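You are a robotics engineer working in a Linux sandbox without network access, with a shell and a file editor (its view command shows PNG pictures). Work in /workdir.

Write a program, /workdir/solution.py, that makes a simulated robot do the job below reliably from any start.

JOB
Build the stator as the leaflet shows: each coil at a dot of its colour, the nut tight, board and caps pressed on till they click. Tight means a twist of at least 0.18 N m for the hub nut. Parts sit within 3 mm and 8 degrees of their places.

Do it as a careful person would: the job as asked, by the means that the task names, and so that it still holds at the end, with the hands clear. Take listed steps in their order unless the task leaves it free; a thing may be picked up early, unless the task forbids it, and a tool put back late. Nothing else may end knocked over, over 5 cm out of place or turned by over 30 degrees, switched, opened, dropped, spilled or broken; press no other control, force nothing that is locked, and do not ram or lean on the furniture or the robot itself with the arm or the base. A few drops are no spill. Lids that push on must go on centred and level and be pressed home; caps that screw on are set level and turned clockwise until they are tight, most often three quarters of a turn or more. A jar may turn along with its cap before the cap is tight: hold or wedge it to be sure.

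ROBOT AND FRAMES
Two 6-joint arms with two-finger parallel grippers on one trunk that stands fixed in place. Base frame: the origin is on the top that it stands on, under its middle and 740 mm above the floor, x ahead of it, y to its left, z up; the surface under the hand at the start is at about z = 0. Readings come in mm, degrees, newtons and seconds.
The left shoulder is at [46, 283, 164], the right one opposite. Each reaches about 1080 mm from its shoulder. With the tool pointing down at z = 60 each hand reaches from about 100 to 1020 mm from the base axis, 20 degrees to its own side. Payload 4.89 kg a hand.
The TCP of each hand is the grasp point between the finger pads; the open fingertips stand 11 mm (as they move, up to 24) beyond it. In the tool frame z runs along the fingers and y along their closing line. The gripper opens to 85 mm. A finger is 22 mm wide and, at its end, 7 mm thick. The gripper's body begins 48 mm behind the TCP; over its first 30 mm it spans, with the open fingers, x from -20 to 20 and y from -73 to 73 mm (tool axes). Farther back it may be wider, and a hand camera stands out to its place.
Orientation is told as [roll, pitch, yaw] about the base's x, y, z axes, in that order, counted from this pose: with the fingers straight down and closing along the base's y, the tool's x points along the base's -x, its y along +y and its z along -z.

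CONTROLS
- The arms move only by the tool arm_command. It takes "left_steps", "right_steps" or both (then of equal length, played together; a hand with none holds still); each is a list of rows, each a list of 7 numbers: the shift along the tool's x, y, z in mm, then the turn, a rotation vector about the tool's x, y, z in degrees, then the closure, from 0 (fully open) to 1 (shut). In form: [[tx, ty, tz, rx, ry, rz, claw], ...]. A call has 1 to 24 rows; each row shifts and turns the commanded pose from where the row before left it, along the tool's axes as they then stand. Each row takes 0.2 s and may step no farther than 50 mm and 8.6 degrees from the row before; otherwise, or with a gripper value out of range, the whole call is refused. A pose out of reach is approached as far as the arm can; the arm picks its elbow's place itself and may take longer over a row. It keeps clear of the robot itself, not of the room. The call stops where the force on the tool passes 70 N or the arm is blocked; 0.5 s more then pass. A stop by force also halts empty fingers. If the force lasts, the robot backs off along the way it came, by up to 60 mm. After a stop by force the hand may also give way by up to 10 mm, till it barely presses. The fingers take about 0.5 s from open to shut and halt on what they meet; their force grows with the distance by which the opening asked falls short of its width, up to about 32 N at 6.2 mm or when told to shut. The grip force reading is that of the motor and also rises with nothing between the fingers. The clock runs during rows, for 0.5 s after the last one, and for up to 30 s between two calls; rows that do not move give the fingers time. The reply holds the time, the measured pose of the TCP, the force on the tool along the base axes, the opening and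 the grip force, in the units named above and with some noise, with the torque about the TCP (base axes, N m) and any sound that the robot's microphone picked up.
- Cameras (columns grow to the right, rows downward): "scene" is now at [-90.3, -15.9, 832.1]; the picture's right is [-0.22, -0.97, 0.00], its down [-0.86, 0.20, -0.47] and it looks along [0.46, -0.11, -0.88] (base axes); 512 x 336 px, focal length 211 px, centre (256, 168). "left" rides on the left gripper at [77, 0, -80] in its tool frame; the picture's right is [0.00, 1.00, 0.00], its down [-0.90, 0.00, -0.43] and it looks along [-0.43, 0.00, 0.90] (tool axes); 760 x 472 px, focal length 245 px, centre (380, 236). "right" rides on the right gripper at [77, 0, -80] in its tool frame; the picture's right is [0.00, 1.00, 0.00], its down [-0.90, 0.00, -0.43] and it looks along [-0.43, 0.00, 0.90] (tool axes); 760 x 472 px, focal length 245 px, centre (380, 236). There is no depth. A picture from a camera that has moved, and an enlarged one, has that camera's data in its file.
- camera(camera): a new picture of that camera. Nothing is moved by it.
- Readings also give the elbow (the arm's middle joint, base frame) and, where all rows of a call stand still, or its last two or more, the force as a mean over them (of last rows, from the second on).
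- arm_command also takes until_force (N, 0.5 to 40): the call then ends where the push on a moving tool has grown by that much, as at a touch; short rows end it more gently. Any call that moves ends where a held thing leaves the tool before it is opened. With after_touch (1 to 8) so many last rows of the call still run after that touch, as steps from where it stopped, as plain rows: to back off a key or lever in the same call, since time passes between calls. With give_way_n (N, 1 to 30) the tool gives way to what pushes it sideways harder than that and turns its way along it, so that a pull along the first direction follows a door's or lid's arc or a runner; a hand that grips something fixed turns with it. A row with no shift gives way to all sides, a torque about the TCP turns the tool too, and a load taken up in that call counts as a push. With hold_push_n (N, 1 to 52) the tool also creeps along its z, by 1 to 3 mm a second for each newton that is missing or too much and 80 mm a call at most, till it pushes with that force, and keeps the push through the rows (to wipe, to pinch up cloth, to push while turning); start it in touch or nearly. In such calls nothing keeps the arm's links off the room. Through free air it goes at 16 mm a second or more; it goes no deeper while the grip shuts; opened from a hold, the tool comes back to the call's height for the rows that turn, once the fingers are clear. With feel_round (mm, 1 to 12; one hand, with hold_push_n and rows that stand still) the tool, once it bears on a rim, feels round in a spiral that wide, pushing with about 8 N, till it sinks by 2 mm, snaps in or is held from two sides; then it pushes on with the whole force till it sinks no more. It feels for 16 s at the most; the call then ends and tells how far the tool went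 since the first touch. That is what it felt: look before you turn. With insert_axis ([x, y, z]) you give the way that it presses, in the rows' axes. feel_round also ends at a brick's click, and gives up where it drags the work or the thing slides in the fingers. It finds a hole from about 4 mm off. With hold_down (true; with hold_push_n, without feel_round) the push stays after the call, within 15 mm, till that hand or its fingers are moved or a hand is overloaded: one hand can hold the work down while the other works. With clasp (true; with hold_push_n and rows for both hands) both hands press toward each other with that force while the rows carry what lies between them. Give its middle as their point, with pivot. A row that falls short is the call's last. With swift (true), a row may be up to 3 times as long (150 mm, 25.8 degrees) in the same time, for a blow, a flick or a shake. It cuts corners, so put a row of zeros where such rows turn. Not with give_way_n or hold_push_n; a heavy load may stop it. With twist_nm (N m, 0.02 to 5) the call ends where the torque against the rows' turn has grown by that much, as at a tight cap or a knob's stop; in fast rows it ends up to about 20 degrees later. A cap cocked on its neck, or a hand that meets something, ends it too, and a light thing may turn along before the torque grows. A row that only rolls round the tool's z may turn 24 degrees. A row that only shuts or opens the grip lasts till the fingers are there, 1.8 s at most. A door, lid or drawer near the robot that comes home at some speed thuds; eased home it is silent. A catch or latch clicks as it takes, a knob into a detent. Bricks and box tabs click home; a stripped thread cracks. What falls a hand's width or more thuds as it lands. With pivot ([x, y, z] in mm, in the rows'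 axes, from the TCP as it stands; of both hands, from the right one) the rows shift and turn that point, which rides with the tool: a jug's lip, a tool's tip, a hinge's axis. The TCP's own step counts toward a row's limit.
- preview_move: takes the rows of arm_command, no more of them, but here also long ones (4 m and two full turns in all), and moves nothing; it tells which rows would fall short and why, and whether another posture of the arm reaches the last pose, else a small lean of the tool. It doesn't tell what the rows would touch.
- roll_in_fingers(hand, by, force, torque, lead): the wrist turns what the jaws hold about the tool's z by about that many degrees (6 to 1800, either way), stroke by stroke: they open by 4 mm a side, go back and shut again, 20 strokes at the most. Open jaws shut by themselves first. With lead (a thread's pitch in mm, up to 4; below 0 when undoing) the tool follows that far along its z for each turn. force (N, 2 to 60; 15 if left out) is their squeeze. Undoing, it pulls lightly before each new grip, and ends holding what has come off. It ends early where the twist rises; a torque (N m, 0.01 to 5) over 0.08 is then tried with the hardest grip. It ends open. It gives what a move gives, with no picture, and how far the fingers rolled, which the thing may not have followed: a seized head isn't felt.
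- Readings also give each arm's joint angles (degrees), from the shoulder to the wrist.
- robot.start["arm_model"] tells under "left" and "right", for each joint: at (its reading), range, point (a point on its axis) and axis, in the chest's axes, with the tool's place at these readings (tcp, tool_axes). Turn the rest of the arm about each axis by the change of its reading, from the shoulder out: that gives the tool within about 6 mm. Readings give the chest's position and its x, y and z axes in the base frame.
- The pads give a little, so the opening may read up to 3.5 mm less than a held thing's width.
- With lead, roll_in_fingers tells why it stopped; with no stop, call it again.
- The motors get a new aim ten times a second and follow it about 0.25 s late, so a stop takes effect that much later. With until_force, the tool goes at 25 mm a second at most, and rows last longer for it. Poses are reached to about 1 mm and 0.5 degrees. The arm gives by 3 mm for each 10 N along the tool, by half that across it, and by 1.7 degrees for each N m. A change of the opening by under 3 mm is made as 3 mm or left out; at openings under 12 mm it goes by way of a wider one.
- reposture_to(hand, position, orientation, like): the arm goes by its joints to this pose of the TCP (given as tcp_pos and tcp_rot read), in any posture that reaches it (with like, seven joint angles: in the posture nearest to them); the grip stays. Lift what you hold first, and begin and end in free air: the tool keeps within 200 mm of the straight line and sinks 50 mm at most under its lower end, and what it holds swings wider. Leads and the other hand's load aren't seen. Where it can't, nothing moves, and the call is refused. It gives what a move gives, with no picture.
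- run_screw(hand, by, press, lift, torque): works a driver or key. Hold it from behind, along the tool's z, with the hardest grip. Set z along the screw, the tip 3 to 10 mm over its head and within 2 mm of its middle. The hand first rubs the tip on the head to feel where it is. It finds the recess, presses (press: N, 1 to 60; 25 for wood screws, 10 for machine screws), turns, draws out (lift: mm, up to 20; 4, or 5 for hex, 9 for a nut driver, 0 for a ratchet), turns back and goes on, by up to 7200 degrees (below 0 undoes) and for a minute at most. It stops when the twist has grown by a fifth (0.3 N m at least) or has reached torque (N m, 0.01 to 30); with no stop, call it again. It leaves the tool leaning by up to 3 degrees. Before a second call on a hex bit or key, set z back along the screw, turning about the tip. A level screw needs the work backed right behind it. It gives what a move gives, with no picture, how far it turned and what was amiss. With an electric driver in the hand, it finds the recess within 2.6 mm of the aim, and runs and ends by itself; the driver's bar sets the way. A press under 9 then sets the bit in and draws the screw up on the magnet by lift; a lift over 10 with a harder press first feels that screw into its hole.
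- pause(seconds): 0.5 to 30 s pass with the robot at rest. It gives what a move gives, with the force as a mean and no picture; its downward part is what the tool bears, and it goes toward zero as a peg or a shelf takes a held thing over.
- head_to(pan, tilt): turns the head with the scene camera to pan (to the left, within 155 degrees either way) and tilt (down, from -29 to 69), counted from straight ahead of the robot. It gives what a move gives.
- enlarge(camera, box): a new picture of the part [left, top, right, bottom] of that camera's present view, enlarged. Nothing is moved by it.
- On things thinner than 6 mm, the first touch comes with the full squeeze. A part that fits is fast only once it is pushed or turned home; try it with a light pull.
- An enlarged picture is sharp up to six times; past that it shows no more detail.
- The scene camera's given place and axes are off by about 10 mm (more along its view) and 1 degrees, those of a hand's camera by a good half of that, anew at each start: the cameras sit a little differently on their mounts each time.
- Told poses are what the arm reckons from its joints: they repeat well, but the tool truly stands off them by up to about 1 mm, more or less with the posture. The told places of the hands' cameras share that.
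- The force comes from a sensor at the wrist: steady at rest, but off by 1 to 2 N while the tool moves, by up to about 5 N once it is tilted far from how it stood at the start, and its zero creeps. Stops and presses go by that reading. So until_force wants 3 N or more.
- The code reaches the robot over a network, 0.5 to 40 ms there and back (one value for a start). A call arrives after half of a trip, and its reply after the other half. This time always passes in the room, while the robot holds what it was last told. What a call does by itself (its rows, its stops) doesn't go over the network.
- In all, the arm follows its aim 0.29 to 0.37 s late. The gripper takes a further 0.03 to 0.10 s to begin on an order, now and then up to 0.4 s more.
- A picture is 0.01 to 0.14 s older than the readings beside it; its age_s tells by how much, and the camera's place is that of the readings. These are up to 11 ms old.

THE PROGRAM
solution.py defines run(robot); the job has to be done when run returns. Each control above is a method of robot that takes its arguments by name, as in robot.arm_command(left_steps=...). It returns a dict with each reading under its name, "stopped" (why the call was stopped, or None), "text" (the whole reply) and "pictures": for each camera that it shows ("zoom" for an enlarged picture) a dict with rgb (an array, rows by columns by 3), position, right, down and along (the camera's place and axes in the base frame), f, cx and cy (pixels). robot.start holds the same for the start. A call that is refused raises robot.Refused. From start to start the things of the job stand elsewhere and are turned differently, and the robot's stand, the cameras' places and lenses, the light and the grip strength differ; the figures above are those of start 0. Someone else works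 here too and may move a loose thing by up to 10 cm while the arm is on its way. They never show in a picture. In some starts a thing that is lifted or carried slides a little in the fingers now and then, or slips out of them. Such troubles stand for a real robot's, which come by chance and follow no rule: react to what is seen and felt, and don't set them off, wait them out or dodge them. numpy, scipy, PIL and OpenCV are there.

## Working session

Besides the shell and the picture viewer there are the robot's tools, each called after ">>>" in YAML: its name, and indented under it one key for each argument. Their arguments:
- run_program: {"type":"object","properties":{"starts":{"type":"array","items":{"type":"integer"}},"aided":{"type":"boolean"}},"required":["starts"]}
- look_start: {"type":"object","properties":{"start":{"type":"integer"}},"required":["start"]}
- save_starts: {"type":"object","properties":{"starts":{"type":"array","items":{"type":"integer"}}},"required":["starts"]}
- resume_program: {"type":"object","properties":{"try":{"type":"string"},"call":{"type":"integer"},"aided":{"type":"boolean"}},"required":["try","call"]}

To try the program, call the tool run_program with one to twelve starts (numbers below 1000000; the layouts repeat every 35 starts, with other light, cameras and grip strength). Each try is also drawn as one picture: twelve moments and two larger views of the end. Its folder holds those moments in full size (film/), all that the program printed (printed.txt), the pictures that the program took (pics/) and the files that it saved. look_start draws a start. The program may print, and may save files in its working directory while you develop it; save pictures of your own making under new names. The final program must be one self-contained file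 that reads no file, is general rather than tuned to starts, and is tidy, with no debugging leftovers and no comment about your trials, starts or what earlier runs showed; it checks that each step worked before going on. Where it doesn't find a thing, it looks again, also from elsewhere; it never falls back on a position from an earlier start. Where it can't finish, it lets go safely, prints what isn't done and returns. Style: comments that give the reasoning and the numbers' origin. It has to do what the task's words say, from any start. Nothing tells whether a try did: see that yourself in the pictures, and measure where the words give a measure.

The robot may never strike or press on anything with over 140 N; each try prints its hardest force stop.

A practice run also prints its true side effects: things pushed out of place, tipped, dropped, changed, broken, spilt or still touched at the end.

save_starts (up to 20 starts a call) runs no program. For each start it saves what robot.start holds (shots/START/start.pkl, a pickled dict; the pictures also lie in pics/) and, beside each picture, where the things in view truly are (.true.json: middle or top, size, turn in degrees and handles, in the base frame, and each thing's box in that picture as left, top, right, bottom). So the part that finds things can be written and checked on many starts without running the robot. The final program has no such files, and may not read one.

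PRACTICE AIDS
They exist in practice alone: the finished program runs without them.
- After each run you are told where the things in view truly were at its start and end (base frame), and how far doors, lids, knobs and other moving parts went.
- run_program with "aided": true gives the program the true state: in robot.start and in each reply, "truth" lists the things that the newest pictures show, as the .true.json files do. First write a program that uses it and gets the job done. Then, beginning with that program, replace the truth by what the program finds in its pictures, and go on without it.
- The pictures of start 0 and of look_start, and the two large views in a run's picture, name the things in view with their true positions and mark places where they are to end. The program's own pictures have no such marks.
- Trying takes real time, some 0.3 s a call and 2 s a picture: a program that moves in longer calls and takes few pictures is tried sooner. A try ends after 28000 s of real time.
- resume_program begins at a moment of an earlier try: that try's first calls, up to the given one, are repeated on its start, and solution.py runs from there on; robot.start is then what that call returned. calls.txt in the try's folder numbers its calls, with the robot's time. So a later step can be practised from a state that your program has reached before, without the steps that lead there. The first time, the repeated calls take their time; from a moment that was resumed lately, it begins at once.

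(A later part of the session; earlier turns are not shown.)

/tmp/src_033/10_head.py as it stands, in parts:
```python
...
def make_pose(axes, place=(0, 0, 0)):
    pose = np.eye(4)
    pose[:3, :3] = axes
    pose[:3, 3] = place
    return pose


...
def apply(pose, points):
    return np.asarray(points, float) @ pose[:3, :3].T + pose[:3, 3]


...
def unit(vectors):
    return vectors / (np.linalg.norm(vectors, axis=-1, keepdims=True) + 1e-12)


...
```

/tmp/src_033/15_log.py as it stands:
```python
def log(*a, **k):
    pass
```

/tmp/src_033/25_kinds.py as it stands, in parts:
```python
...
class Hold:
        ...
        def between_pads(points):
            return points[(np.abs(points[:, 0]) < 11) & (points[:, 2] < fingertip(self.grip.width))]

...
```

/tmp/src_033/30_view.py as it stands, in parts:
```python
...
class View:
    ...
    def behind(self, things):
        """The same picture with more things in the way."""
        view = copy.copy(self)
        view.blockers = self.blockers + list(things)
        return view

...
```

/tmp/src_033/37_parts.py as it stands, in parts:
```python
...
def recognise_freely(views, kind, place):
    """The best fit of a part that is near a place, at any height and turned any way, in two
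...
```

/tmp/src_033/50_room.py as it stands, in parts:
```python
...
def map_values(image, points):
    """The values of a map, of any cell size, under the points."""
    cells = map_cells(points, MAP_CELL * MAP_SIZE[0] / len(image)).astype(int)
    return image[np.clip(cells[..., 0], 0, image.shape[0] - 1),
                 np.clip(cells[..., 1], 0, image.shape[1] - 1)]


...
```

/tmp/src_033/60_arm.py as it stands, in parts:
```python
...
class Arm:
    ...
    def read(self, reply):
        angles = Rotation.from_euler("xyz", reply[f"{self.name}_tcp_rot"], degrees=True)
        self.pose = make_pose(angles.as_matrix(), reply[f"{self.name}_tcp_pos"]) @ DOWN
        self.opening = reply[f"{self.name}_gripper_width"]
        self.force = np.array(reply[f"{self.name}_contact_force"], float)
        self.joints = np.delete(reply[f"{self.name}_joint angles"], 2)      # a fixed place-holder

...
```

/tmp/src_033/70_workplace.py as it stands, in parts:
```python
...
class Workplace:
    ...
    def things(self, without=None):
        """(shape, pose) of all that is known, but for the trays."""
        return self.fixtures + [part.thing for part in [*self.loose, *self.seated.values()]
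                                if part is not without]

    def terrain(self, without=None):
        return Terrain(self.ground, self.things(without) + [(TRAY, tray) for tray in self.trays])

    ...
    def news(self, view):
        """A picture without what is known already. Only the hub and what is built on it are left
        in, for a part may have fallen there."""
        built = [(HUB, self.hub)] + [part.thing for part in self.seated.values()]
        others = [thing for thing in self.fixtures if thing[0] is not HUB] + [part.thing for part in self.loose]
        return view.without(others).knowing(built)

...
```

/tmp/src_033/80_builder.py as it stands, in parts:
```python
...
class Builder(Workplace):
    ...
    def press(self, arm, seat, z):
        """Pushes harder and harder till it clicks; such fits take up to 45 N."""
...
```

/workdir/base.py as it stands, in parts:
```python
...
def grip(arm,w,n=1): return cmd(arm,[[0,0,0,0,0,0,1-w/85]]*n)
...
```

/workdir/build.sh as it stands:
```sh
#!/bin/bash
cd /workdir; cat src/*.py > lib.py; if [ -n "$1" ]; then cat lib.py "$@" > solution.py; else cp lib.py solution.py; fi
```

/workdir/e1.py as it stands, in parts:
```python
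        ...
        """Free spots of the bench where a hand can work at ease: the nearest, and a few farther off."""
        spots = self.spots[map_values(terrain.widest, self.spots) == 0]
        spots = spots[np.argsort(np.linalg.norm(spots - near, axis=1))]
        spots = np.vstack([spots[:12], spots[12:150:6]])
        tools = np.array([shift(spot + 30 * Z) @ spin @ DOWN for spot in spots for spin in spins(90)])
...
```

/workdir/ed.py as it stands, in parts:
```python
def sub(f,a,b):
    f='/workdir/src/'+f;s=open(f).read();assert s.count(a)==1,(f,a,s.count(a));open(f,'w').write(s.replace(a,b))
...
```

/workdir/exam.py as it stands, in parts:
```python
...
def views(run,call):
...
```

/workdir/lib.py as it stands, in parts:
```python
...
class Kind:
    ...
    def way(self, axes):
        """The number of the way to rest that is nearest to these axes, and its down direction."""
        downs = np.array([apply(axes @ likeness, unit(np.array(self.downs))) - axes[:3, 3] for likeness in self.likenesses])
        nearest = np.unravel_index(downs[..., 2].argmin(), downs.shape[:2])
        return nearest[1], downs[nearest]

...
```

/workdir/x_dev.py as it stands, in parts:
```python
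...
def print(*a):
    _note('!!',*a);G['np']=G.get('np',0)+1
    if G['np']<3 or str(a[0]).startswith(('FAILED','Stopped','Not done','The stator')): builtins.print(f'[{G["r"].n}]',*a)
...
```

```bash
cd /workdir; cat src/80_builder.py
```

```text
# ---------------------------------------------------------------------------------------------
# Choosing grips, and putting the parts in
# ---------------------------------------------------------------------------------------------

LEANS = (0, -7, 7, -15, 15, -22, 22, -30, 30, -38, 38, -45, 45)     # of the tool, for a part to be put down
ASIDES = (0, -4, 4, -8, 8)              # off the pads' middle, to keep a finger's corner clear
MOST_LEAN = 56                          # a hand that leans more would meet the bench
HOME = 1.5                              # how far above its seat a part may seem once it is home


@dataclass(eq=False)
class Plan:
    """Which hand takes which part how, and in what pose it then puts it on the bench; with no
    such end it takes the part to its seat."""
    cost: float
    arm: Arm
    part: Part
    hold: Hold
    end: np.ndarray = None

    @property
    def tool(self):
        grip = self.hold.grip
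        return self.part.pose @ grip.frame @ turn(Z * grip.skew) @ inverse(self.hold.pose @ grip.frame)


def cheapest(plans, count, alike):
    """The cheapest feasible plans, no two of them alike."""
    chosen = []
    for plan in sorted(plans, key=lambda plan: plan.cost):
        if len(chosen) < count and np.isfinite(plan.cost) and not any(alike(plan, other) for other in chosen):
            chosen.append(plan)
    return chosen


class Builder(Workplace):
    def base(self, seat):
        """The shape and the last known pose of what a seat is measured from."""
        if seat.on_plate:
            return next(part.thing for part in self.seated.values() if part.kind is TERMINAL_PLATE)
        return DOT_RING, self.hub

    def parts_for(self, seat):
        return [part for part in self.loose if part.kind is seat.kind]

    def hand_costs(self, arm, poses, terrain, opening):
        costs = terrain.tightness(poses, opening)
        fits = np.isfinite(costs)
        if fits.any():
            costs[fits] += self.effort(arm, poses[fits], self.space(arm, terrain, opening))
        return costs

    def picks(self, part, grips, terrain, freely):
        """Plans, as yet without an end, for the best ways to take a part with these grips. If it
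        is taken freely, the hand may lean, grip off centre and stay above what is in its way."""
        up = part.pose[2, :3]
        floor = (part.kind.shape.corners @ up).min() + 1.8
        options = {}
        for grip, lean in itertools.product(grips, LEANS if freely else [0]):
            axes = part.pose @ grip.frame @ turn(Y * lean)
            if abs(axes[2, 1]) < 0.5 and axes[2, 2] > np.cos(np.radians(MOST_LEAN)):
                for aside in ASIDES if freely else [0]:
                    hold = Hold(part.kind, grip, inverse(grip.tool(lean, aside, up, floor)))
                    flaws = 8 * abs(axes[2, 1]) + abs(aside) / 16 + grip.risk
                    options.setdefault(grip.gape, []).append(Plan(flaws, None, part, hold))
        plans = {arm: [] for arm in self.arms}
        for gape, group in options.items():
            tools = np.array([option.tool for option in group])
            lacks = 1.5 - terrain.headroom(terrain.tight, carry(tools, hand_points(round(gape))))
            for option, lack in zip(group, freely * np.maximum(lacks, 0) / -tools[:, 2, 2]):
                option.hold.pose = shift(Z * lack) @ option.hold.pose
            group = [option for option in group if option.hold.cover > 0.2]
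            tools = np.array([option.tool for option in group])
            for arm in self.arms if group else []:
                plans[arm] += [replace(option, cost=option.cost + cost + 2 * (1 - option.hold.cover), arm=arm)
                               for option, cost in zip(group, self.hand_costs(arm, tools, terrain, gape))]

        def alike(a, b):
            return a.hold.grip.gape == b.hold.grip.gape and np.abs(a.tool - b.tool)[:3, :3].max() < 0.12

        return [plan for arm in self.arms for plan in cheapest(plans[arm], 10, alike)]

    def end_costs(self, arm, hold, ends, terrain, lean=MOST_LEAN):
        """What it costs to put a held part in each of these poses, the tool leaning so far at most."""
        tools = ends @ inverse(hold.pose)
        costs = np.where(-tools[:, 2, 2] > np.cos(np.radians(lean)), 0, np.inf)
        fits = np.isfinite(costs)
        if fits.any():
            costs[fits] += self.hand_costs(arm, tools[fits], terrain, hold.grip.release)
        return costs

    def best_seating(self, arm, hold, seat, terrain):
        """The least cost of putting a held part in its seat, and the part's pose there."""
        ends = self.base(seat)[1] @ seat.place @ np.array(seat.kind.likenesses)
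        # The hand pushes and rolls along its own axis, so a part must not have swung far in it.
        costs = self.end_costs(arm, hold, shift(Z * HOME) @ ends, terrain, 3 if seat.kind is HUB_NUT else 10)
        if seat.kind is HUB_NUT:        # the wrist needs room for its strokes
            costs += np.nan_to_num(np.abs(backward(arm.side, ends @ inverse(hold.pose))[:, 5])) / 30
        return costs.min(), ends[costs.argmin()]

    def open_spots(self, arm, near, terrain):
        """Free spots of the bench where a hand can work at ease: the nearest, and a few farther off."""
        spots = self.spots[(map_values(terrain.widest, self.spots) == 0) & (map_values(terrain.inland, self.spots) > 150)]
        spots = spots[np.argsort(np.linalg.norm(spots - near, axis=1))]
        spots = np.vstack([spots[:12], spots[12:150:6]])
        tools = np.array([shift(spot + 30 * Z) @ spin @ DOWN for spot in spots for spin in spins(90)])
        room = self.space(arm, terrain).column_clearance(tools.reshape(-1, 4, 4))
        return spots[(room.reshape(-1, 4) > 25).sum(1) >= 3][:20]

    def relays(self, pick, spots, terrain):
        """The plan completed in each of twelve headings, by the best spot to put the part on."""
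        if len(spots) == 0:
            return []
        standing = pick.hold.kind.standing(inverse(pick.hold.grip.frame))
        ends = np.array([[shift(spot) @ spin @ standing for spot in spots] for spin in spins(30)])
        costs = (self.end_costs(pick.arm, pick.hold, ends.reshape(-1, 4, 4), terrain).reshape(12, -1)
                 + np.linalg.norm(spots - pick.part.pose[:3, 3], axis=1) / 150)
        return [replace(pick, cost=pick.cost + row.min(), end=poses[row.argmin()])
                for row, poses in zip(costs, ends)]

    def moves(self, part, grips, terrain):
        """A few different plans that take a part to an open spot, the cheapest first."""
        picks = self.picks(part, grips, terrain, freely=True)
        spots = {arm: self.open_spots(arm, part.pose[:3, 3], terrain) for arm in {pick.arm for pick in picks}}
        return cheapest([plan for pick in picks for plan in self.relays(pick, spots[pick.arm], terrain)], 8,
                        lambda a, b: np.less(part.kind.gap(a.end, b.end), (100, 40)).all())

    def first_step(self, part, seat, stops, terrain):
        """The first step of a way to the seat with so many stops on the bench, or None. At its
        last stop the part is stood upright; the stops before move or turn it till that is possible."""
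        kind = part.kind
        if stops == 0:
            grips = [grip for grip in kind.grips if grip.assembles and (part.pose @ grip.frame)[2, 2] > 0.95]
            plans = self.picks(part, grips, terrain, freely=False)
            for plan in plans:
                plan.cost += self.best_seating(plan.arm, plan.hold, seat, terrain)[0]
            return next(iter(cheapest(plans, 1, None)), None)
        for grips in kind.grips_by_rest[:1] if stops == 1 else kind.grips_by_rest[1:]:
            for plan in self.moves(part, grips, terrain):
                if self.first_step(Part(kind, kind.settled(plan.end)), seat, stops - 1, terrain):
                    return plan
        return None

    def plan(self, parts, seat):
        """The first step of the shortest and easiest way to take one of these parts to the seat.
        Where there is none, it is to take a neighbour out of the way."""
        for stops in range(4):
            plans = [self.first_step(part, seat, stops, self.terrain(without=part)) for part in parts]
            if any(plans):
                return min(filter(None, plans), key=lambda plan: plan.cost)
        gaps = {other: min(apart(other.pose, part.pose)[0] for part in parts) - other.kind.shape.radius
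                for other in self.loose if other.kind is not seat.kind}
        for other in sorted((other for other in gaps if gaps[other] < 60), key=gaps.get):
            plans = self.moves(other, other.kind.grips_by_rest[0], self.terrain(without=other))
            if plans:
                return plans[0]
        raise Lost(f"no hand can take the {seat.kind.name} to its seat", parts[0].pose[:3, 3])

    def above(self, arm, tool, least=0.0):
        """The lowest pose over tool, and at least that far over it, where the hand may travel."""
        space = self.space(arm, self.terrain(), arm.opening if arm.hold else arm.opening_asked, arm.hold)
        return shift(Z * max(space.lifts(tool[None])[0], least)) @ tool

    def look_again(self, plan):
        """Corrects a part's pose from just above it; it may have been moved in the meantime."""
        arm, part = plan.arm, plan.part
        kind, middle = part.kind, part.corners.mean(0)
        view = self.look(arm, middle, 2 * kind.shape.radius + 40).behind(self.things(without=part))
        floor = map_values(self.terrain(without=part).tight, part.corners).min()
        resting = recognise(view, kind, middle, floor, kind.rests, 14)
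        as_known = recognise(view, kind, middle, part.corners[:, 2].min(), [[kind.standing(part.pose)]], 14)
        score, pose = resting if resting[0] > 0.9 * as_known[0] else as_known
        log("look", kind.name, round(score, 2), pose[:3, 3], difference(part.pose, pose), round(resting[0], 2), picture=(view, kind.shape, pose))
        if score < SURE:
            self.setbacks.append((arm, plan.tool))      # so that the next look is from another side
            raise Lost(f"the {kind.name} is not at {middle.round()}", middle)
        part.pose = pose

    def approach(self, seat):
        """Takes a hand over a part for this seat, and gives the plan for it."""
        def is_over(plan):
            distance, angle = apart(arm.pose, self.above(arm, plan.tool, 50))
            return plan.arm is arm and plan.hold.grip.gape == arm.opening_asked and max(distance, angle) < 20

        plan = self.plan(self.parts_for(seat), seat)
        for _ in range(8):
            arm = plan.arm
            parts = [plan.part] if plan.part.kind is seat.kind else self.parts_for(seat)
            arm.opening_asked = plan.hold.grip.gape
            self.go(arm, self.above(arm, plan.tool, 50))
            self.look_again(plan)
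            while is_over(plan := self.plan(parts, seat)):
                over = self.above(arm, plan.tool, 50)
                if arm.would_reach([over] + straight(over, plan.tool, 15)):
                    return plan
                log("refused", arm.name, plan.tool[:3, 3], plan.tool[:3, 2], self.space(arm, self.terrain(), arm.opening).column_clearance(plan.tool[None]))
                self.setbacks.append((arm, plan.tool))
        raise Lost(f"the {seat.kind.name} seems to lie differently at each look", plan.part.pose[:3, 3])

    def pick(self, plan):
        arm, grip, place = plan.arm, plan.hold.grip, plan.part.pose[:3, 3]
        arm.settle_on(self.above(arm, plan.tool, 50))
        arm.lower(plan.tool[2, 3], 4)
        if arm.pose[2, 3] > plan.tool[2, 3] + 3:
            raise Lost(f"the fingers were stopped on the way to the {plan.part.kind.name}", place)
        arm.follow([arm.aim] * 2)
        arm.set_opening(grip.width - 7)         # the full squeeze
        log("grip", arm.name, arm.opening, difference(plan.tool, arm.pose), arm.force)
        if not -3.5 < arm.opening - grip.width < 1.5:
            raise Lost(f"the fingers shut to {arm.opening:.0f} mm on the {plan.part.kind.name}", place)
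        self.loose.remove(plan.part)
        # The pads centre the part between them; otherwise it stays where it was seen.
        offset = difference(plan.tool, arm.pose)[:3] * [1, 0, 1]
        arm.hold = Hold(plan.hold.kind, grip, shift(-offset) @ plan.hold.pose)

    def check_hold(self, arm):
        hold = arm.hold
        middle = apply(arm.pose @ hold.pose, hold.kind.shape.corners).mean(0)
        view = arm.look(middle, 2.2 * hold.kind.shape.radius)
        pose, share = see_hold(view, hold, arm.pose)
        log("hold", round(share, 2), pose[:3, 3] - hold.pose[:3, 3], difference(np.eye(4), pose @ inverse(hold.pose))[3:], picture=(view, hold.kind.shape, arm.pose @ pose))
        if share > 0.3:
            hold.pose = pose

    def measure_base(self, arm, seat):
        """The pose of hub or plate as this hand sees it from here. The arm's own error differs from
        posture to posture, and the plate has some play."""
        shape, pose = self.base(seat)
        others = [thing for thing in self.things() if thing[1] is not pose or thing[0] is HUB]
        if arm.hold:
            others.append((arm.hold.kind.shape, arm.pose @ arm.hold.pose))
        view = self.look(arm, apply(pose, shape.corners).mean(0), 110).behind(others)
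        pose, share = fit_edges([view], shape, pose, [1.5, 1.5, 0.7, 0.3, 0.3, 2], widest=2.2)
        log("base", round(share, 2), pose[:3, 3], difference(self.base(seat)[1], pose), picture=(view, shape, pose))
        if share < 0.4:
            raise Trouble(f"the place for the {seat.name} is not in sight")
        return pose

    def withdraw(self, arm):
        """Rises slowly, straight up, till the hand is clear or the arm has no more room."""
        top = self.above(arm, arm.pose, np.clip(200 - arm.pose[2, 3], 0, 50))
        way = np.array(straight(arm.pose, top, 5))
        room = self.space(arm, self.terrain(), arm.opening).clearance(backward(arm.side, way))
        arm.rise(np.cumprod(room >= min(room[0], 0) - 6).mean() * (top - arm.pose)[2, 3], 6)

    def let_go(self, arm):
        opening, arm.hold = arm.hold.grip.release, None
        arm.set_opening(opening)

    def put_down(self, arm, end):
        """Stands the held part on the bench."""
        kind = arm.hold.kind
        self.go(arm, self.above(arm, end @ inverse(arm.hold.pose)))
        self.check_hold(arm)
        tool = end @ inverse(arm.hold.pose)
        arm.settle_on(self.above(arm, tool))
        arm.lower(tool[2, 3] + 6, 4) or arm.lower(tool[2, 3] - 3, 1, force=3)
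        log("down", arm.pose[2, 3] - tool[2, 3], arm.force)
        if arm.pose[2, 3] > tool[2, 3] + 4:
            self.spots = self.spots[np.hypot(*(self.spots - end[:3, 3])[:, :2].T) > 60]
            raise Trouble(f"something is in the way at {end[:3, 3].round()}")
        self.let_go(arm)
        self.loose.append(Part(kind, kind.settled(end)))
        self.withdraw(arm)

    def line_up(self, arm, seat):
        """Brings the held part right over its seat. Gives the part's pose in that seat."""
        terrain = self.terrain()

        def seating():
            cost, end = self.best_seating(arm, arm.hold, seat, terrain)
            if not np.isfinite(cost):
                raise Trouble(f"the {seat.name} cannot be put in as it is held")
            return end

        end = seating()
        place = inverse(self.base(seat)[1]) @ end
        stance = self.above(arm, end @ inverse(arm.hold.pose))
        if seat.kind is TERMINAL_PLATE:         # right under it, the dots would be hidden
            stances = np.array([self.above(arm, stance @ shift(polar(90, angle))) for angle in range(90, 271, 30)])
            stance = stances[(self.hand_costs(arm, stances, terrain, arm.opening) + stances[:, 2, 3] / 20
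                              + np.abs(np.linspace(-1, 1, 7))).argmin()]
        self.go(arm, stance)
        self.check_hold(arm)
        seating()
        end = self.measure_base(arm, seat) @ place
        arm.settle_on(self.above(arm, end @ inverse(arm.hold.pose)))
        return end

    def feel_down(self, arm, seat, z):
        """Lowers the tool toward height z till the part rests on its seat or its catch. Where it
        lands on a rim instead, the hand feels round for the way in."""
        limit = z + seat.catch + HOME
        for _ in range(3):
            arm.lower(z - 3, 2)
            log("touch", arm.pose[2, 3] - z, arm.force, arm.heard)
            if arm.pose[2, 3] > limit:
                arm.follow([arm.aim] * 3, hold_push_n=8, feel_round=3)
                log("felt", arm.pose[2, 3] - z, arm.force)
            if arm.pose[2, 3] <= limit:
                return
        raise Trouble(f"the {seat.name} stops {arm.pose[2, 3] - z:.0f} mm above its seat")

    def press(self, arm, seat, z):
        """Pushes harder and harder till it clicks; such fits take up to 45 N."""
        for push in (20, 35, 50):
            if "snap" not in arm.heard:
                arm.push(push)
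                log("press", push, arm.pose[2, 3] - z, arm.force, arm.heard)
        if "snap" not in arm.heard:
            raise Trouble(f"the {seat.name} did not click")

    def tighten(self, arm, z):
        """Runs the nut down its thread, about six turns of 2 mm, and tightens it with some margin."""
        for _ in range(5):
            reply = arm.call("roll_in_fingers", hand=arm.name, by=1800, force=25, torque=0.3, lead=2)
            arm.aim, arm.opening_asked = arm.pose, arm.opening
            log("roll", arm.pose[2, 3] - z, reply["stopped"], reply.get("fingers rolled"), arm.opening)
            if reply["stopped"]:
                break
        if "torque asked" not in str(reply["stopped"]) or arm.pose[2, 3] > z + 4:
            arm.hold = None             # the rolling ends with the fingers open
            raise Lost("the nut has not come tight on the spacer", arm.pose[:3, 3])

    def see_seated(self, view, seat, ends):
        """The part that a picture shows in about one of these poses; None if it is not there."""
        shape, view = seat.kind.shape, view.behind(self.things())
        starts = itertools.product(ends, spins(10, 60) if seat.kind is HUB_NUT else AS_IS,
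                                   [polar(0, 0)] + [polar(1.2, angle) for angle in (0, 120, 240)])
        fits = [(*fit_edges([view], shape, shift(aside) @ end @ spin, [1, 1, 1, 1, 1, 4]), end)
                for end, spin, aside in starts]
        pose, share, end = max(fits, key=lambda fit: fit[1])
        score = share * colours_shown(view, seat.kind, pose)       # over 0.55 with the part, under 0.3 without
        log("confirm", round(share, 2), round(score, 2), difference(end, pose), picture=(view, shape, pose))
        return Part(seat.kind, pose) if score > 0.42 and apart(end, pose)[0] < 3 else None

    def drive_home(self, arm, seat, end):
        """Takes the held part from right over its seat into it, lets go and checks by eye."""
        z, arm.heard = (end @ inverse(arm.hold.pose))[2, 3], ""
        self.feel_down(arm, seat, z)
        if seat.kind is HUB_NUT:
            self.tighten(arm, z)
        elif seat.catch:
            self.press(arm, seat, z)
        self.felt_home.add(seat)
        self.let_go(arm)
        self.withdraw(arm)
        shape = seat.kind.shape
        part = self.see_seated(self.look(arm, apply(end, shape.corners).mean(0), 2.4 * shape.radius), seat, [end])
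        if part is None:
            raise Lost(f"the {seat.name} is not seen in its seat", end[:3, 3])
        self.seated[seat] = part

    def check_seat(self, seat):
        """A part that went missing near its seat may well be in it, or lie on its catch."""
        home = self.base(seat)[1] @ seat.place
        rises = [0] if seat in self.felt_home else np.arange(0, seat.catch + 1, 2)
        for skip in (0, 5):
            view = self.go_and_look(home[:3, 3], 200, 2.4 * seat.kind.shape.radius + seat.catch, skip=skip)
            part = self.see_seated(view, seat, [shift(Z * rise) @ home for rise in rises])
            if part is None:
                continue
            if seat in self.felt_home or not seat.catch:
                self.seated[seat] = part
            else:
                self.loose.append(part)
            return
        self.felt_home.discard(seat)

    def back_off(self):
        """Takes the hands clear after a trouble; one that holds no known part opens first."""
        for arm in self.arms:
            if not self.is_parked(arm):
                if arm.hold is None and arm.opening_asked < arm.opening - 2:
                    arm.set_opening(arm.opening + 8)
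                self.withdraw(arm)

    def put_aside(self, arm):
        terrain = self.terrain()
        held = Plan(0, arm, Part(arm.hold.kind, arm.pose @ arm.hold.pose), arm.hold)
        plans = cheapest(self.relays(held, self.open_spots(arm, arm.pose[:3, 3], terrain), terrain), 1, None)
        if not plans:
            raise Trouble(f"there is no room to put the {arm.hold.kind.name} down")
        self.put_down(arm, plans[0].end)

    def take(self, seat):
        """Picks up a part for this seat. One that cannot go there yet is put down elsewhere."""
        plan = self.approach(seat)
        try:
            self.pick(plan)
        except Trouble:
            self.setbacks.append((plan.arm, plan.tool))
            raise
        home = self.base(seat)[1] @ seat.place
        if plan.end is not None:
            self.put_down(plan.arm, plan.end)
        elif apart(home, plan.part.pose)[0] < seat.catch + 3:       # already on its stud or thread
            self.drive_home(plan.arm, seat, shift(Z * (home - plan.part.pose)[2, 3]) @ plan.part.pose)

    def recover(self, seat, trouble):
        """Takes the hands clear after a trouble, and finds again whatever it may have moved."""
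        if isinstance(trouble, Lost):
            self.forget(trouble.place, 120)
        self.back_off()
        if isinstance(trouble, Lost):
            if np.hypot(*(trouble.place - self.hub[:3, 3])[:2]) < 120:
                self.check_seat(seat)
            self.search(trouble.place)

    def fill(self, seat):
        """Gets a part into its seat. After a trouble it goes on from what it then finds; a part
        that twice will not go in is put down and taken anew."""
        trouble, tries = None, 0
        for _ in range(30):
            arm = next((arm for arm in self.arms if arm.hold), None)
            try:
                if trouble:
                    self.recover(seat, trouble)
                elif arm and tries < 2:
                    tries += 1
                    self.drive_home(arm, seat, self.line_up(arm, seat))
                elif arm:
                    self.put_aside(arm)
                else:
                    if not self.parts_for(seat):
                        self.search()
                    if not self.parts_for(seat):
                        print(f"the {seat.kind.name} was not found")
                        break
                    tries = 0
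                    self.take(seat)
                trouble = None
            except Trouble as new_trouble:
                trouble = new_trouble
                print(trouble)
                log("trouble", fatal=True)
            if seat in self.seated:
                return
        raise Trouble(f"the {seat.name} could not be put in")

    def leave(self):
        """Puts down what is still held and takes both hands well away."""
        for _ in range(4):
            try:
                self.back_off()
                for arm in (arm for arm in self.arms if arm.hold):
                    self.put_aside(arm)
                for arm in self.arms:
                    self.park(arm)
                return
            except Trouble as trouble:
                print(trouble)


def run(robot):
    builder = Builder(robot)
    try:
        builder.set_up()
        builder.search()
        for seat in SEATS:
            builder.fill(seat)
    except Trouble as trouble:
        print(f"Stopped: {trouble}")
    builder.leave()
    undone = [seat.name for seat in SEATS if seat not in builder.seated]
    print("Not done: " + ", ".join(undone) if undone else "The stator is built.")
```

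```bash
cd /workdir; cat > final.sh <<'E'
#!/bin/bash
# the self-contained program: the sections without the log stub and the log lines
cd /workdir
cat $(ls src/*.py | grep -v 15_log) | grep -v '^\s*log(' > ${1:-solution.py}
python -m py_compile ${1:-solution.py}
E
chmod +x final.sh; cat ed.py; ./final.sh /tmp/f.py; awk 'length>115{print FILENAME": "FNR": "length}' src/*.py | while read a b c; do f=${a%:}; l=${b%:}; s=$(sed -n ${l}p $f); case "$s" in *"log("*) ;; *) echo "$f:$l:$c $s";; esac; done; python -m pyflakes --version; python -m pycodestyle --version; python -m pylint --version; python --version
```

```text
def sub(f,a,b):
    f='/workdir/src/'+f;s=open(f).read();assert s.count(a)==1,(f,a,s.count(a));open(f,'w').write(s.replace(a,b))
def between(f,a,z,b):
    """replace from the start of a up to (not including) z"""
    f='/workdir/src/'+f;s=open(f).read();assert s.count(a)==1,(f,a,s.count(a));i=s.index(a);j=s.index(z,i) if z else len(s);open(f,'w').write(s[:i]+b+s[j:])
src/25_kinds.py:69:124         downs = np.array([apply(axes @ likeness, unit(np.array(self.downs))) - axes[:3, 3] for likeness in self.likenesses])
src/25_kinds.py:77:116         return [[grip for grip, way in zip(self.grips, ways) if way == number] for number in range(len(self.downs))]
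src/25_kinds.py:197:121         if (np.abs(between_pads(apply(self.pose, self.kind.shape.points[::3]))[:, 1]) > self.grip.width / 2 + 0.7).any():
src/37_parts.py:74:130             fits.append((np.sqrt(max(both[0][0] * both[1][0], 0)) / (1 + (miss / 4) ** 2), make_pose(both[0][1][:3, :3], middle)))
src/70_workplace.py:215:116         score, pose = recognise_freely([self.news(view).behind(self.things()) for view in views], part.kind, middle)
src/70_workplace.py:235:116         looks = [] if near is None else [functools.partial(self.sweep, [near * [1, 1, 0]], skip) for skip in (0, 8)]
src/80_builder.py:103:122         spots = self.spots[(map_values(terrain.widest, self.spots) == 0) & (map_values(terrain.inland, self.spots) > 150)]
Python 3.13.15Sorry: IndentationError: expected an indented block after 'for' statement on line 1734 (f.py, line 1735)
python3.13: No module named pyflakes
python3.13: No module named pycodestyle
python3.13: No module named pylint
```

```bash
cd /workdir; ls runs | tail -14; df -h . | tail -1; for r in runs/033*; do echo "== $r"; grep -E "roll|press|!!" $r/log.txt | cut -c1-170; done | head -150
```

```text
032_start79
032_start80
033_start116
033_start117
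033_start118
033_start120
033_start121
033_start129
033_start131
033_start132
033_start133
033_start137
033_start138
033_start139
/dev/vda        252G   14G   68G  17% /
== runs/033_start116
!! the fingers shut to 28 mm on the yellow coil
[444 1106s 1256r] roll 3.80 None 1030.00 34.40
[445 1166s 1345r] roll 0.20 None 900.00 34.40
[446 1199s 1404r] roll -1.00 the twist at the wrist rose to the torque asked for 235.00 34.40
[469 1248s 1467r] press 20 -0.56 [ 0.8 -0.1  4.1] snap
!! the fingers shut to 14 mm on the blue cap
[543 1406s 1624r] press 20 1.38 [-0.4 -1.5  4.6] 
[545 1409s 1636r] press 35 -6.92 [-0.4  2.7  3.9] snap
!! the fingers shut to 13 mm on the green cap
[622 1582s 1809r] press 20 -0.12 [ 1.3 -1.   3.3] snap
!! the yellow cap has left the fingers
[751 1896s 2064r] press 20 -0.80 [ 0.6 -2.5  6.1] snap
!! The stator is built.
== runs/033_start117
[384 986s 1182r] roll 4.10 None 1040.00 34.40
[385 1048s 1277r] roll -0.10 None 900.00 34.40
[386 1082s 1338r] roll -0.60 the twist at the wrist rose to the torque asked for 225.00 33.20
[408 1128s 1385r] press 20 0.53 [-1.  -0.1  5.2] 
[410 1131s 1397r] press 35 -4.07 [-2.   2.2 10. ] snap
[453 1222s 1486r] press 20 -0.15 [-0.7  1.   5.3] snap
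[553 1439s 1685r] press 20 0.51 [ 0.5 -1.2  7.5] 
[555 1442s 1700r] press 35 -1.79 [-1.5 -1.6 10.1] snap
!! The stator is built.
== runs/033_start118
[387 944s 1047r] roll 3.93 None 1030.00 34.00
[388 1004s 1128r] roll -0.97 None 900.00 34.00
[389 1037s 1189r] roll -2.17 the twist at the wrist rose to the torque asked for 235.00 33.20
[412 1091s 1263r] press 20 -1.08 [3.1 3.3 4.5] snap
[436 1136s 1313r] press 20 -0.49 [-2.  -0.8  6.3] snap
[457 1175s 1364r] press 20 -1.11 [-1.7 -3.9  4. ] snap
[500 1266s 1451r] press 20 0.10 [-1.5 -0.4  5.8] snap
!! The stator is built.
== runs/033_start120
[393 969s 1080r] roll 4.13 None 1030.00 34.00
[394 1030s 1178r] roll -0.67 None 900.00 34.00
[395 1065s 1246r] roll -1.37 the twist at the wrist rose to the torque asked for 231.00 33.10
[418 1112s 1298r] press 20 0.46 [ 0.7 -0.3  5.5] 
[420 1116s 1310r] press 35 -6.24 [3.5 1.1 7.8] snap
!! the fingers shut to 6 mm on the blue cap
[474 1230s 1419r] press 20 -0.71 [ 0.  -0.8  5.4] snap
[534 1365s 1562r] press 20 -0.16 [1.5 3.1 5.2] snap
[578 1463s 1684r] press 20 1.87 [0.3 2.7 2.6] 
[580 1467s 1700r] press 35 -0.13 [-0.1  0.9  6. ] snap
!! The stator is built.
== runs/033_start121
[401 975s 1080r] roll 4.40 None 1030.00 34.00
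[402 1035s 1173r] roll 0.20 None 900.00 34.00
[403 1069s 1237r] roll -1.00 the twist at the wrist rose to the torque asked for 234.00 33.20
!! the fingers shut to 13 mm on the hall board
[440 1149s 1327r] press 20 -0.68 [ 2.  -0.7  5.4] snap
[483 1239s 1413r] press 20 1.47 [-1.8 -0.2  3.7] 
[485 1242s 1425r] press 35 -0.33 [-1.4 -0.1  4.6] snap
[526 1327s 1517r] press 20 0.96 [-1.6 -0.7  3.8] snap
[548 1368s 1570r] press 20 0.12 [-1.3  3.1  2.8] snap
!! The stator is built.
== runs/033_start129
!! the fingers were stopped on the way to the terminal plate
[394 988s 1173r] roll 5.81 None 1030.00 34.00
[395 1048s 1261r] roll 1.51 None 900.00 34.00
[396 1081s 1321r] roll 0.61 the twist at the wrist rose to the torque asked for 234.00 33.20
[420 1131s 1390r] press 20 -0.63 [-0.3  0.1  5.8] snap
[485 1287s 1549r] press 20 0.89 [-2.2  0.4  6.8] 
[487 1290s 1561r] press 35 -0.01 [-2.   0.8  7.1] snap
[555 1450s 1709r] press 20 -0.63 [-0.3  0.6  5.6] snap
[606 1586s 1827r] press 20 0.12 [-0.3  0.3  5.9] snap
!! The stator is built.
== runs/033_start131
!! the yellow coil has left the fingers
!! the fingers shut to 21 mm on the terminal plate
[442 1195s 1345r] roll 4.62 None 1040.00 34.00
[443 1256s 1432r] roll 0.22 None 900.00 34.00
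[444 1290s 1492r] roll -0.68 the twist at the wrist rose to the torque asked for 234.00 33.20
[472 1363s 1556r] press 20 -0.21 [-0.2  0.6  6.2] snap
[495 1408s 1610r] press 20 1.13 [0.2 0.8 3.1] 
[497 1411s 1623r] press 35 -0.77 [-1.  -0.9  5.9] snap
[557 1537s 1748r] press 20 0.29 [0.2 2.7 5.7] snap
[600 1633s 1863r] press 20 1.50 [ 0.6 -0.3  5. ] 
[602 1637s 1877r] press 35 -0.60 [-0.7 -1.3  8.3] snap
!! The stator is built.
== runs/033_start132
[380 929s 1110r] roll 8.23 None 1040.00 34.10
[381 989s 1198r] roll 3.63 None 900.00 34.10
[382 1032s 1272r] roll 1.93 the twist at the wrist rose to the torque asked for 367.00 34.30
[404 1075s 1317r] press 20 -0.75 [-0.8  2.7  8.5] snap
!! the blue cap has left the fingers
[483 1257s 1475r] press 20 -0.97 [0.9 3.1 2.8] snap
[529 1365s 1573r] press 20 -0.45 [-1.2  1.6  6.1] snap
[596 1524s 1719r] press 20 -0.78 [-0.3 -0.6  6. ] snap
!! The stator is built.
== runs/033_start133
[375 933s 1064r] roll 4.04 None 1030.00 34.00
[376 994s 1151r] roll -0.36 None 900.00 34.00
[377 1029s 1213r] roll -2.06 the twist at the wrist rose to the torque asked for 230.00 33.10
[399 1072s 1259r] press 20 0.09 [-1.6  1.6  6.1] snap
[444 1188s 1378r] press 20 0.88 [-1.1 -1.4  5.3] snap
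[507 1342s 1510r] press 20 0.18 [-0.6  1.1  6.5] snap
[573 1503s 1655r] press 20 0.78 [ 1.9 -1.6  6.9] snap
!! The stator is built.
== runs/033_start137
[396 980s 1100r] roll 6.26 None 1050.00 34.00
[397 1044s 1193r] roll 2.26 None 900.00 34.00
[398 1089s 1274r] roll -0.04 the twist at the wrist rose to the torque asked for 365.00 33.20
[426 1170s 1372r] press 20 -0.03 [ 4.6 -0.3  2.8] snap
!! the fingers shut to 6 mm on the blue cap
[494 1326s 1536r] press 20 -0.71 [0.5 0.1 5.7] snap
[555 1455s 1666r] press 20 -0.65 [ 0.4 -0.1  2.7] snap
[604 1572s 1776r] press 20 -0.42 [ 2.1 -1.   4.8] snap
!! The stator is built.
== runs/033_start138
[386 1005s 1187r] roll 4.30 None 1070.00 34.00
[387 1066s 1293r] roll -0.20 None 900.00 34.00
[388 1100s 1359r] roll -1.60 the twist at the wrist rose to the torque asked for 206.00 33.20
[437 1219s 1457r] press 20 -0.05 [-0.1  1.2  8. ] 
[439 1222s 1469r] press 35 -6.95 [-1.   2.9 12.2] snap
[461 1267s 1536r] press 20 -0.74 [-0.8 -1.9  5.4] snap
[506 1378s 1659r] press 20 0.05 [-1.5 -1.   5.7] snap
[568 1514s 1791r] press 20 -0.26 [-1.1 -1.7  5.3] 
[570 1517s 1806r] press 35 -2.46 [-1.2 -2.   7.9] snap
!! The stator is built.
== runs/033_start139
[404 981s 1068r] roll 3.64 None 1030.00 34.00
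[405 1042s 1163r] roll -0.56 None 900.00 34.00
[406 1077s 1225r] roll -1.56 the twist at the wrist rose to the torque asked for 232.00 33.20
[429 1122s 1273r] press 20 -0.35 [0.9 0.2 6.1] 
[431 1125s 1285r] press 35 -6.35 [4.8 2.  5.5] snap
[490 1248s 1409r] press 20 0.22 [ 3.1 -1.8  2.7] snap
[513 1291s 1459r] press 20 -0.30 [1.4 0.6 3.5] snap
!! the fingers shut to 6 mm on the yellow cap
[583 1442s 1612r] press 20 0.58 [-1.3  0.9  3.9] snap
!! The stator is built.
```

```bash
cd /workdir; grep -E "^\[(4[5-9][0-9]|5[0-5][0-9]) " runs/033_start117/log.txt | grep -E "seat|touch|felt|press|confirm" | cut -c1-170
python - <<'E'
from ed import *
sub('25_kinds.py','''        downs = np.array([apply(axes @ likeness, unit(np.array(self.downs))) - axes[:3, 3] for likeness in self.likenesses])
''','''        downs = np.array([unit(np.array(self.downs)) @ (axes @ like)[:3, :3].T for like in self.likenesses])
''')
sub('25_kinds.py','''        return [[grip for grip, way in zip(self.grips, ways) if way == number] for number in range(len(self.downs))]
''','''        return [[grip for grip, way in zip(self.grips, ways) if way == number]
                for number in range(len(self.downs))]
''')
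sub('25_kinds.py','''        if (np.abs(between_pads(apply(self.pose, self.kind.shape.points[::3]))[:, 1]) > self.grip.width / 2 + 0.7).any():
''','''        pinched = between_pads(apply(self.pose, self.kind.shape.points[::3]))
        if (np.abs(pinched[:, 1]) > self.grip.width / 2 + 0.7).any():
''')
sub('37_parts.py','''            fits.append((np.sqrt(max(both[0][0] * both[1][0], 0)) / (1 + (miss / 4) ** 2), make_pose(both[0][1][:3, :3], middle)))
''','''            overlap = np.sqrt(max(both[0][0] * both[1][0], 0))
            fits.append((overlap / (1 + (miss / 4) ** 2), make_pose(both[0][1][:3, :3], middle)))
''')
sub('70_workplace.py','''        score, pose = recognise_freely([self.news(view).behind(self.things()) for view in views], part.kind, middle)
        for view in views:
            log("examine", part.kind.name, round(score, 2), pose[:3, 3], pose[2, :3], middle, picture=(view, part.kind.shape, pose))
''','''        views = [self.news(view).behind(self.things()) for view in views]
        score, pose = recognise_freely(views, part.kind, middle)
        log("examine", part.kind.name, round(score, 2), pose[:3, 3], pose[2, :3], middle, picture=(views[1], part.kind.shape, pose))
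''')
sub('70_workplace.py','''        looks = [] if near is None else [functools.partial(self.sweep, [near * [1, 1, 0]], skip) for skip in (0, 8)]
        looks += [functools.partial(self.survey, number) for number in range(3)]
''','''        looks = [functools.partial(self.survey, number) for number in range(3)]
        if near is not None:
            looks[:0] = [functools.partial(self.sweep, [near * [1, 1, 0]], skip) for skip in (0, 8)]
''')
sub('80_builder.py','''        spots = self.spots[(map_values(terrain.widest, self.spots) == 0) & (map_values(terrain.inland, self.spots) > 150)]
''','''        spots = self.spots[map_values(terrain.widest, self.spots) == 0]
        spots = spots[map_values(terrain.inland, spots) > 150]
''')
E
./final.sh /tmp/f.py && cat > lint.py <<'E'
import ast,sys,builtins,re
src=open(sys.argv[1]).read();t=ast.parse(src)
# unused locals
for f in ast.walk(t):
    if isinstance(f,ast.FunctionDef):
        st={n.id for n in ast.walk(f) if isinstance(n,ast.Name) and isinstance(n.ctx,ast.Store)}|{a.arg for a in f.args.args}
        ld={n.id for n in ast.walk(f) if isinstance(n,ast.Name) and isinstance(n.ctx,ast.Load)}|{n.target.id for n in ast.walk(f) if isinstance(n,ast.AugAssign) and isinstance(n.target,ast.Name)}
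        if st-ld-{'_','self'}: print('unused in',f.name,st-ld-{'_','self'})
ld={n.id for n in ast.walk(t) if isinstance(n,ast.Name) and isinstance(n.ctx,ast.Load)}|{n.attr for n in ast.walk(t) if isinstance(n,ast.Attribute) and isinstance(n.ctx,ast.Load)}
df={n.name for n in ast.walk(t) if isinstance(n,(ast.FunctionDef,ast.ClassDef))}|{n.id for b in t.body if isinstance(b,ast.Assign) for x in b.targets for n in ast.walk(x) if isinstance(n,ast.Name)}|{(a.asname or a.name) for n in t.body if isinstance(n,(ast.Import,ast.ImportFrom)) for a in n.names}|{n.attr for n in ast.walk(t) if isinstance(n,ast.Attribute) and isinstance(n.ctx,ast.Store)}
print('never read',df-ld)
allst={n.id for n in ast.walk(t) if isinstance(n,ast.Name) and isinstance(n.ctx,ast.Store)}|{n.arg for n in ast.walk(t) if isinstance(n,ast.arg)}|df|set(dir(builtins))|{n.name for n in ast.walk(t) if isinstance(n,ast.ExceptHandler)}
print('undefined',{n.id for n in ast.walk(t) if isinstance(n,ast.Name)}-allst)
print('longest',max(map(len,src.splitlines())),'lines',len(src.splitlines()))
print(re.findall(r'.*\b(?:log\(|open\(|pickle|truth|trial run|start \d).*',src.replace('np.log(','')))
E
python lint.py /tmp/f.py; grep -n -B3 -A4 '^DOWN' /tmp/f.py
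```

```text
[451 1218s 1475r] touch 1.15 [-0.1  0.3  0.4] 
[453 1222s 1486r] press 20 -0.15 [-0.7  1.   5.3] snap
[456 1226s 1492r] confirm 0.97 0.97 [ 0.09 -0.02  0.51  0.06  0.27 -0.15]
[456 1226s 1492r] === seat 17 green cap
[510 1345s 1589r] touch 9.61 [-0.4  0.3  0.3] 
[511 1348s 1598r] felt 0.91 [-0.2  0.2  0.7]
[514 1352s 1602r] confirm 0.95 0.94 [-0.25 -0.25  0.4   0.48  0.   -0.14]
[514 1352s 1602r] === seat 18 yellow cap
[551 1435s 1670r] touch 1.21 [ 0.1 -0.7  0.2] 
[553 1439s 1685r] press 20 0.51 [ 0.5 -1.2  7.5] 
[555 1442s 1700r] press 35 -1.79 [-1.5 -1.6 10.1] snap
[558 1447s 1706r] confirm 0.95 0.94 [ 0.34 -0.02 -0.03 -0.04  0.29  0.05]
unused in press {'z'}
never read {'run'}
undefined set()
longest 115 lines 2238
['# Colours are told apart by log(green / red) and log(green / blue), which shade does not change.']
102-    return turn(unit(axis + 1e-6 * Y) * np.degrees(np.arctan2(np.linalg.norm(axis), -way[2])))
103-
104-
105:DOWN = make_pose(np.diag([-1.0, 1.0, -1.0]))    # the tool at roll = pitch = yaw = 0
106-
107-
108-# ---------------------------------------------------------------------------------------------
109-# Shapes: each thing is a few convex pieces of one colour each
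```

```bash
cd /workdir; python - <<'E'
from ed import *
sub('80_builder.py','def press(self, arm, seat, z):','def press(self, arm, seat):')
sub('80_builder.py','log("press", push, arm.pose[2, 3] - z, arm.force, arm.heard)','log("press", push, arm.pose[2, 3], arm.force, arm.heard)')
sub('80_builder.py','self.press(arm, seat, z)','self.press(arm, seat)')
E
./build.sh; export OMP_NUM_THREADS=1; python - <<'E'
import importlib.util,numpy as np,glob
import lib
old={};
import types,sys
m=types.ModuleType('oldlib');sys.modules['oldlib']=m
exec(''.join(open(f).read() for f in sorted(glob.glob('/tmp/src_033/*.py'))),m.__dict__)
from scipy.spatial.transform import Rotation
bad=0
for a,b in zip(sum(lib.BY_SIZE,[]),sum(m.BY_SIZE,[])):
    for R in Rotation.random(50,1).as_matrix():
        T=lib.make_pose(R,(100,200,30));x,y=a.way(T),b.way(T)
        bad+= x[0]!=y[0] or not np.allclose(x[1],y[1])
    assert [len(g) for g in a.grips_by_rest]==[len(g) for g in b.grips_by_rest],a.name
print(bad)
E
./final.sh; python lint.py solution.py; tail -20 solution.py; cp solution.py /tmp/sol_034.py
```

```text
0
never read {'run'}
undefined set()
longest 115 lines 2238
['# Colours are told apart by log(green / red) and log(green / blue), which shade does not change.']
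                    self.put_aside(arm)
                for arm in self.arms:
                    self.park(arm)
                return
            except Trouble as trouble:
                print(trouble)


def run(robot):
    builder = Builder(robot)
    try:
        builder.set_up()
        builder.search()
        for seat in SEATS:
            builder.fill(seat)
    except Trouble as trouble:
        print(f"Stopped: {trouble}")
    builder.leave()
    undone = [seat.name for seat in SEATS if seat not in builder.seated]
    print("Not done: " + ", ".join(undone) if undone else "The stator is built.")
```

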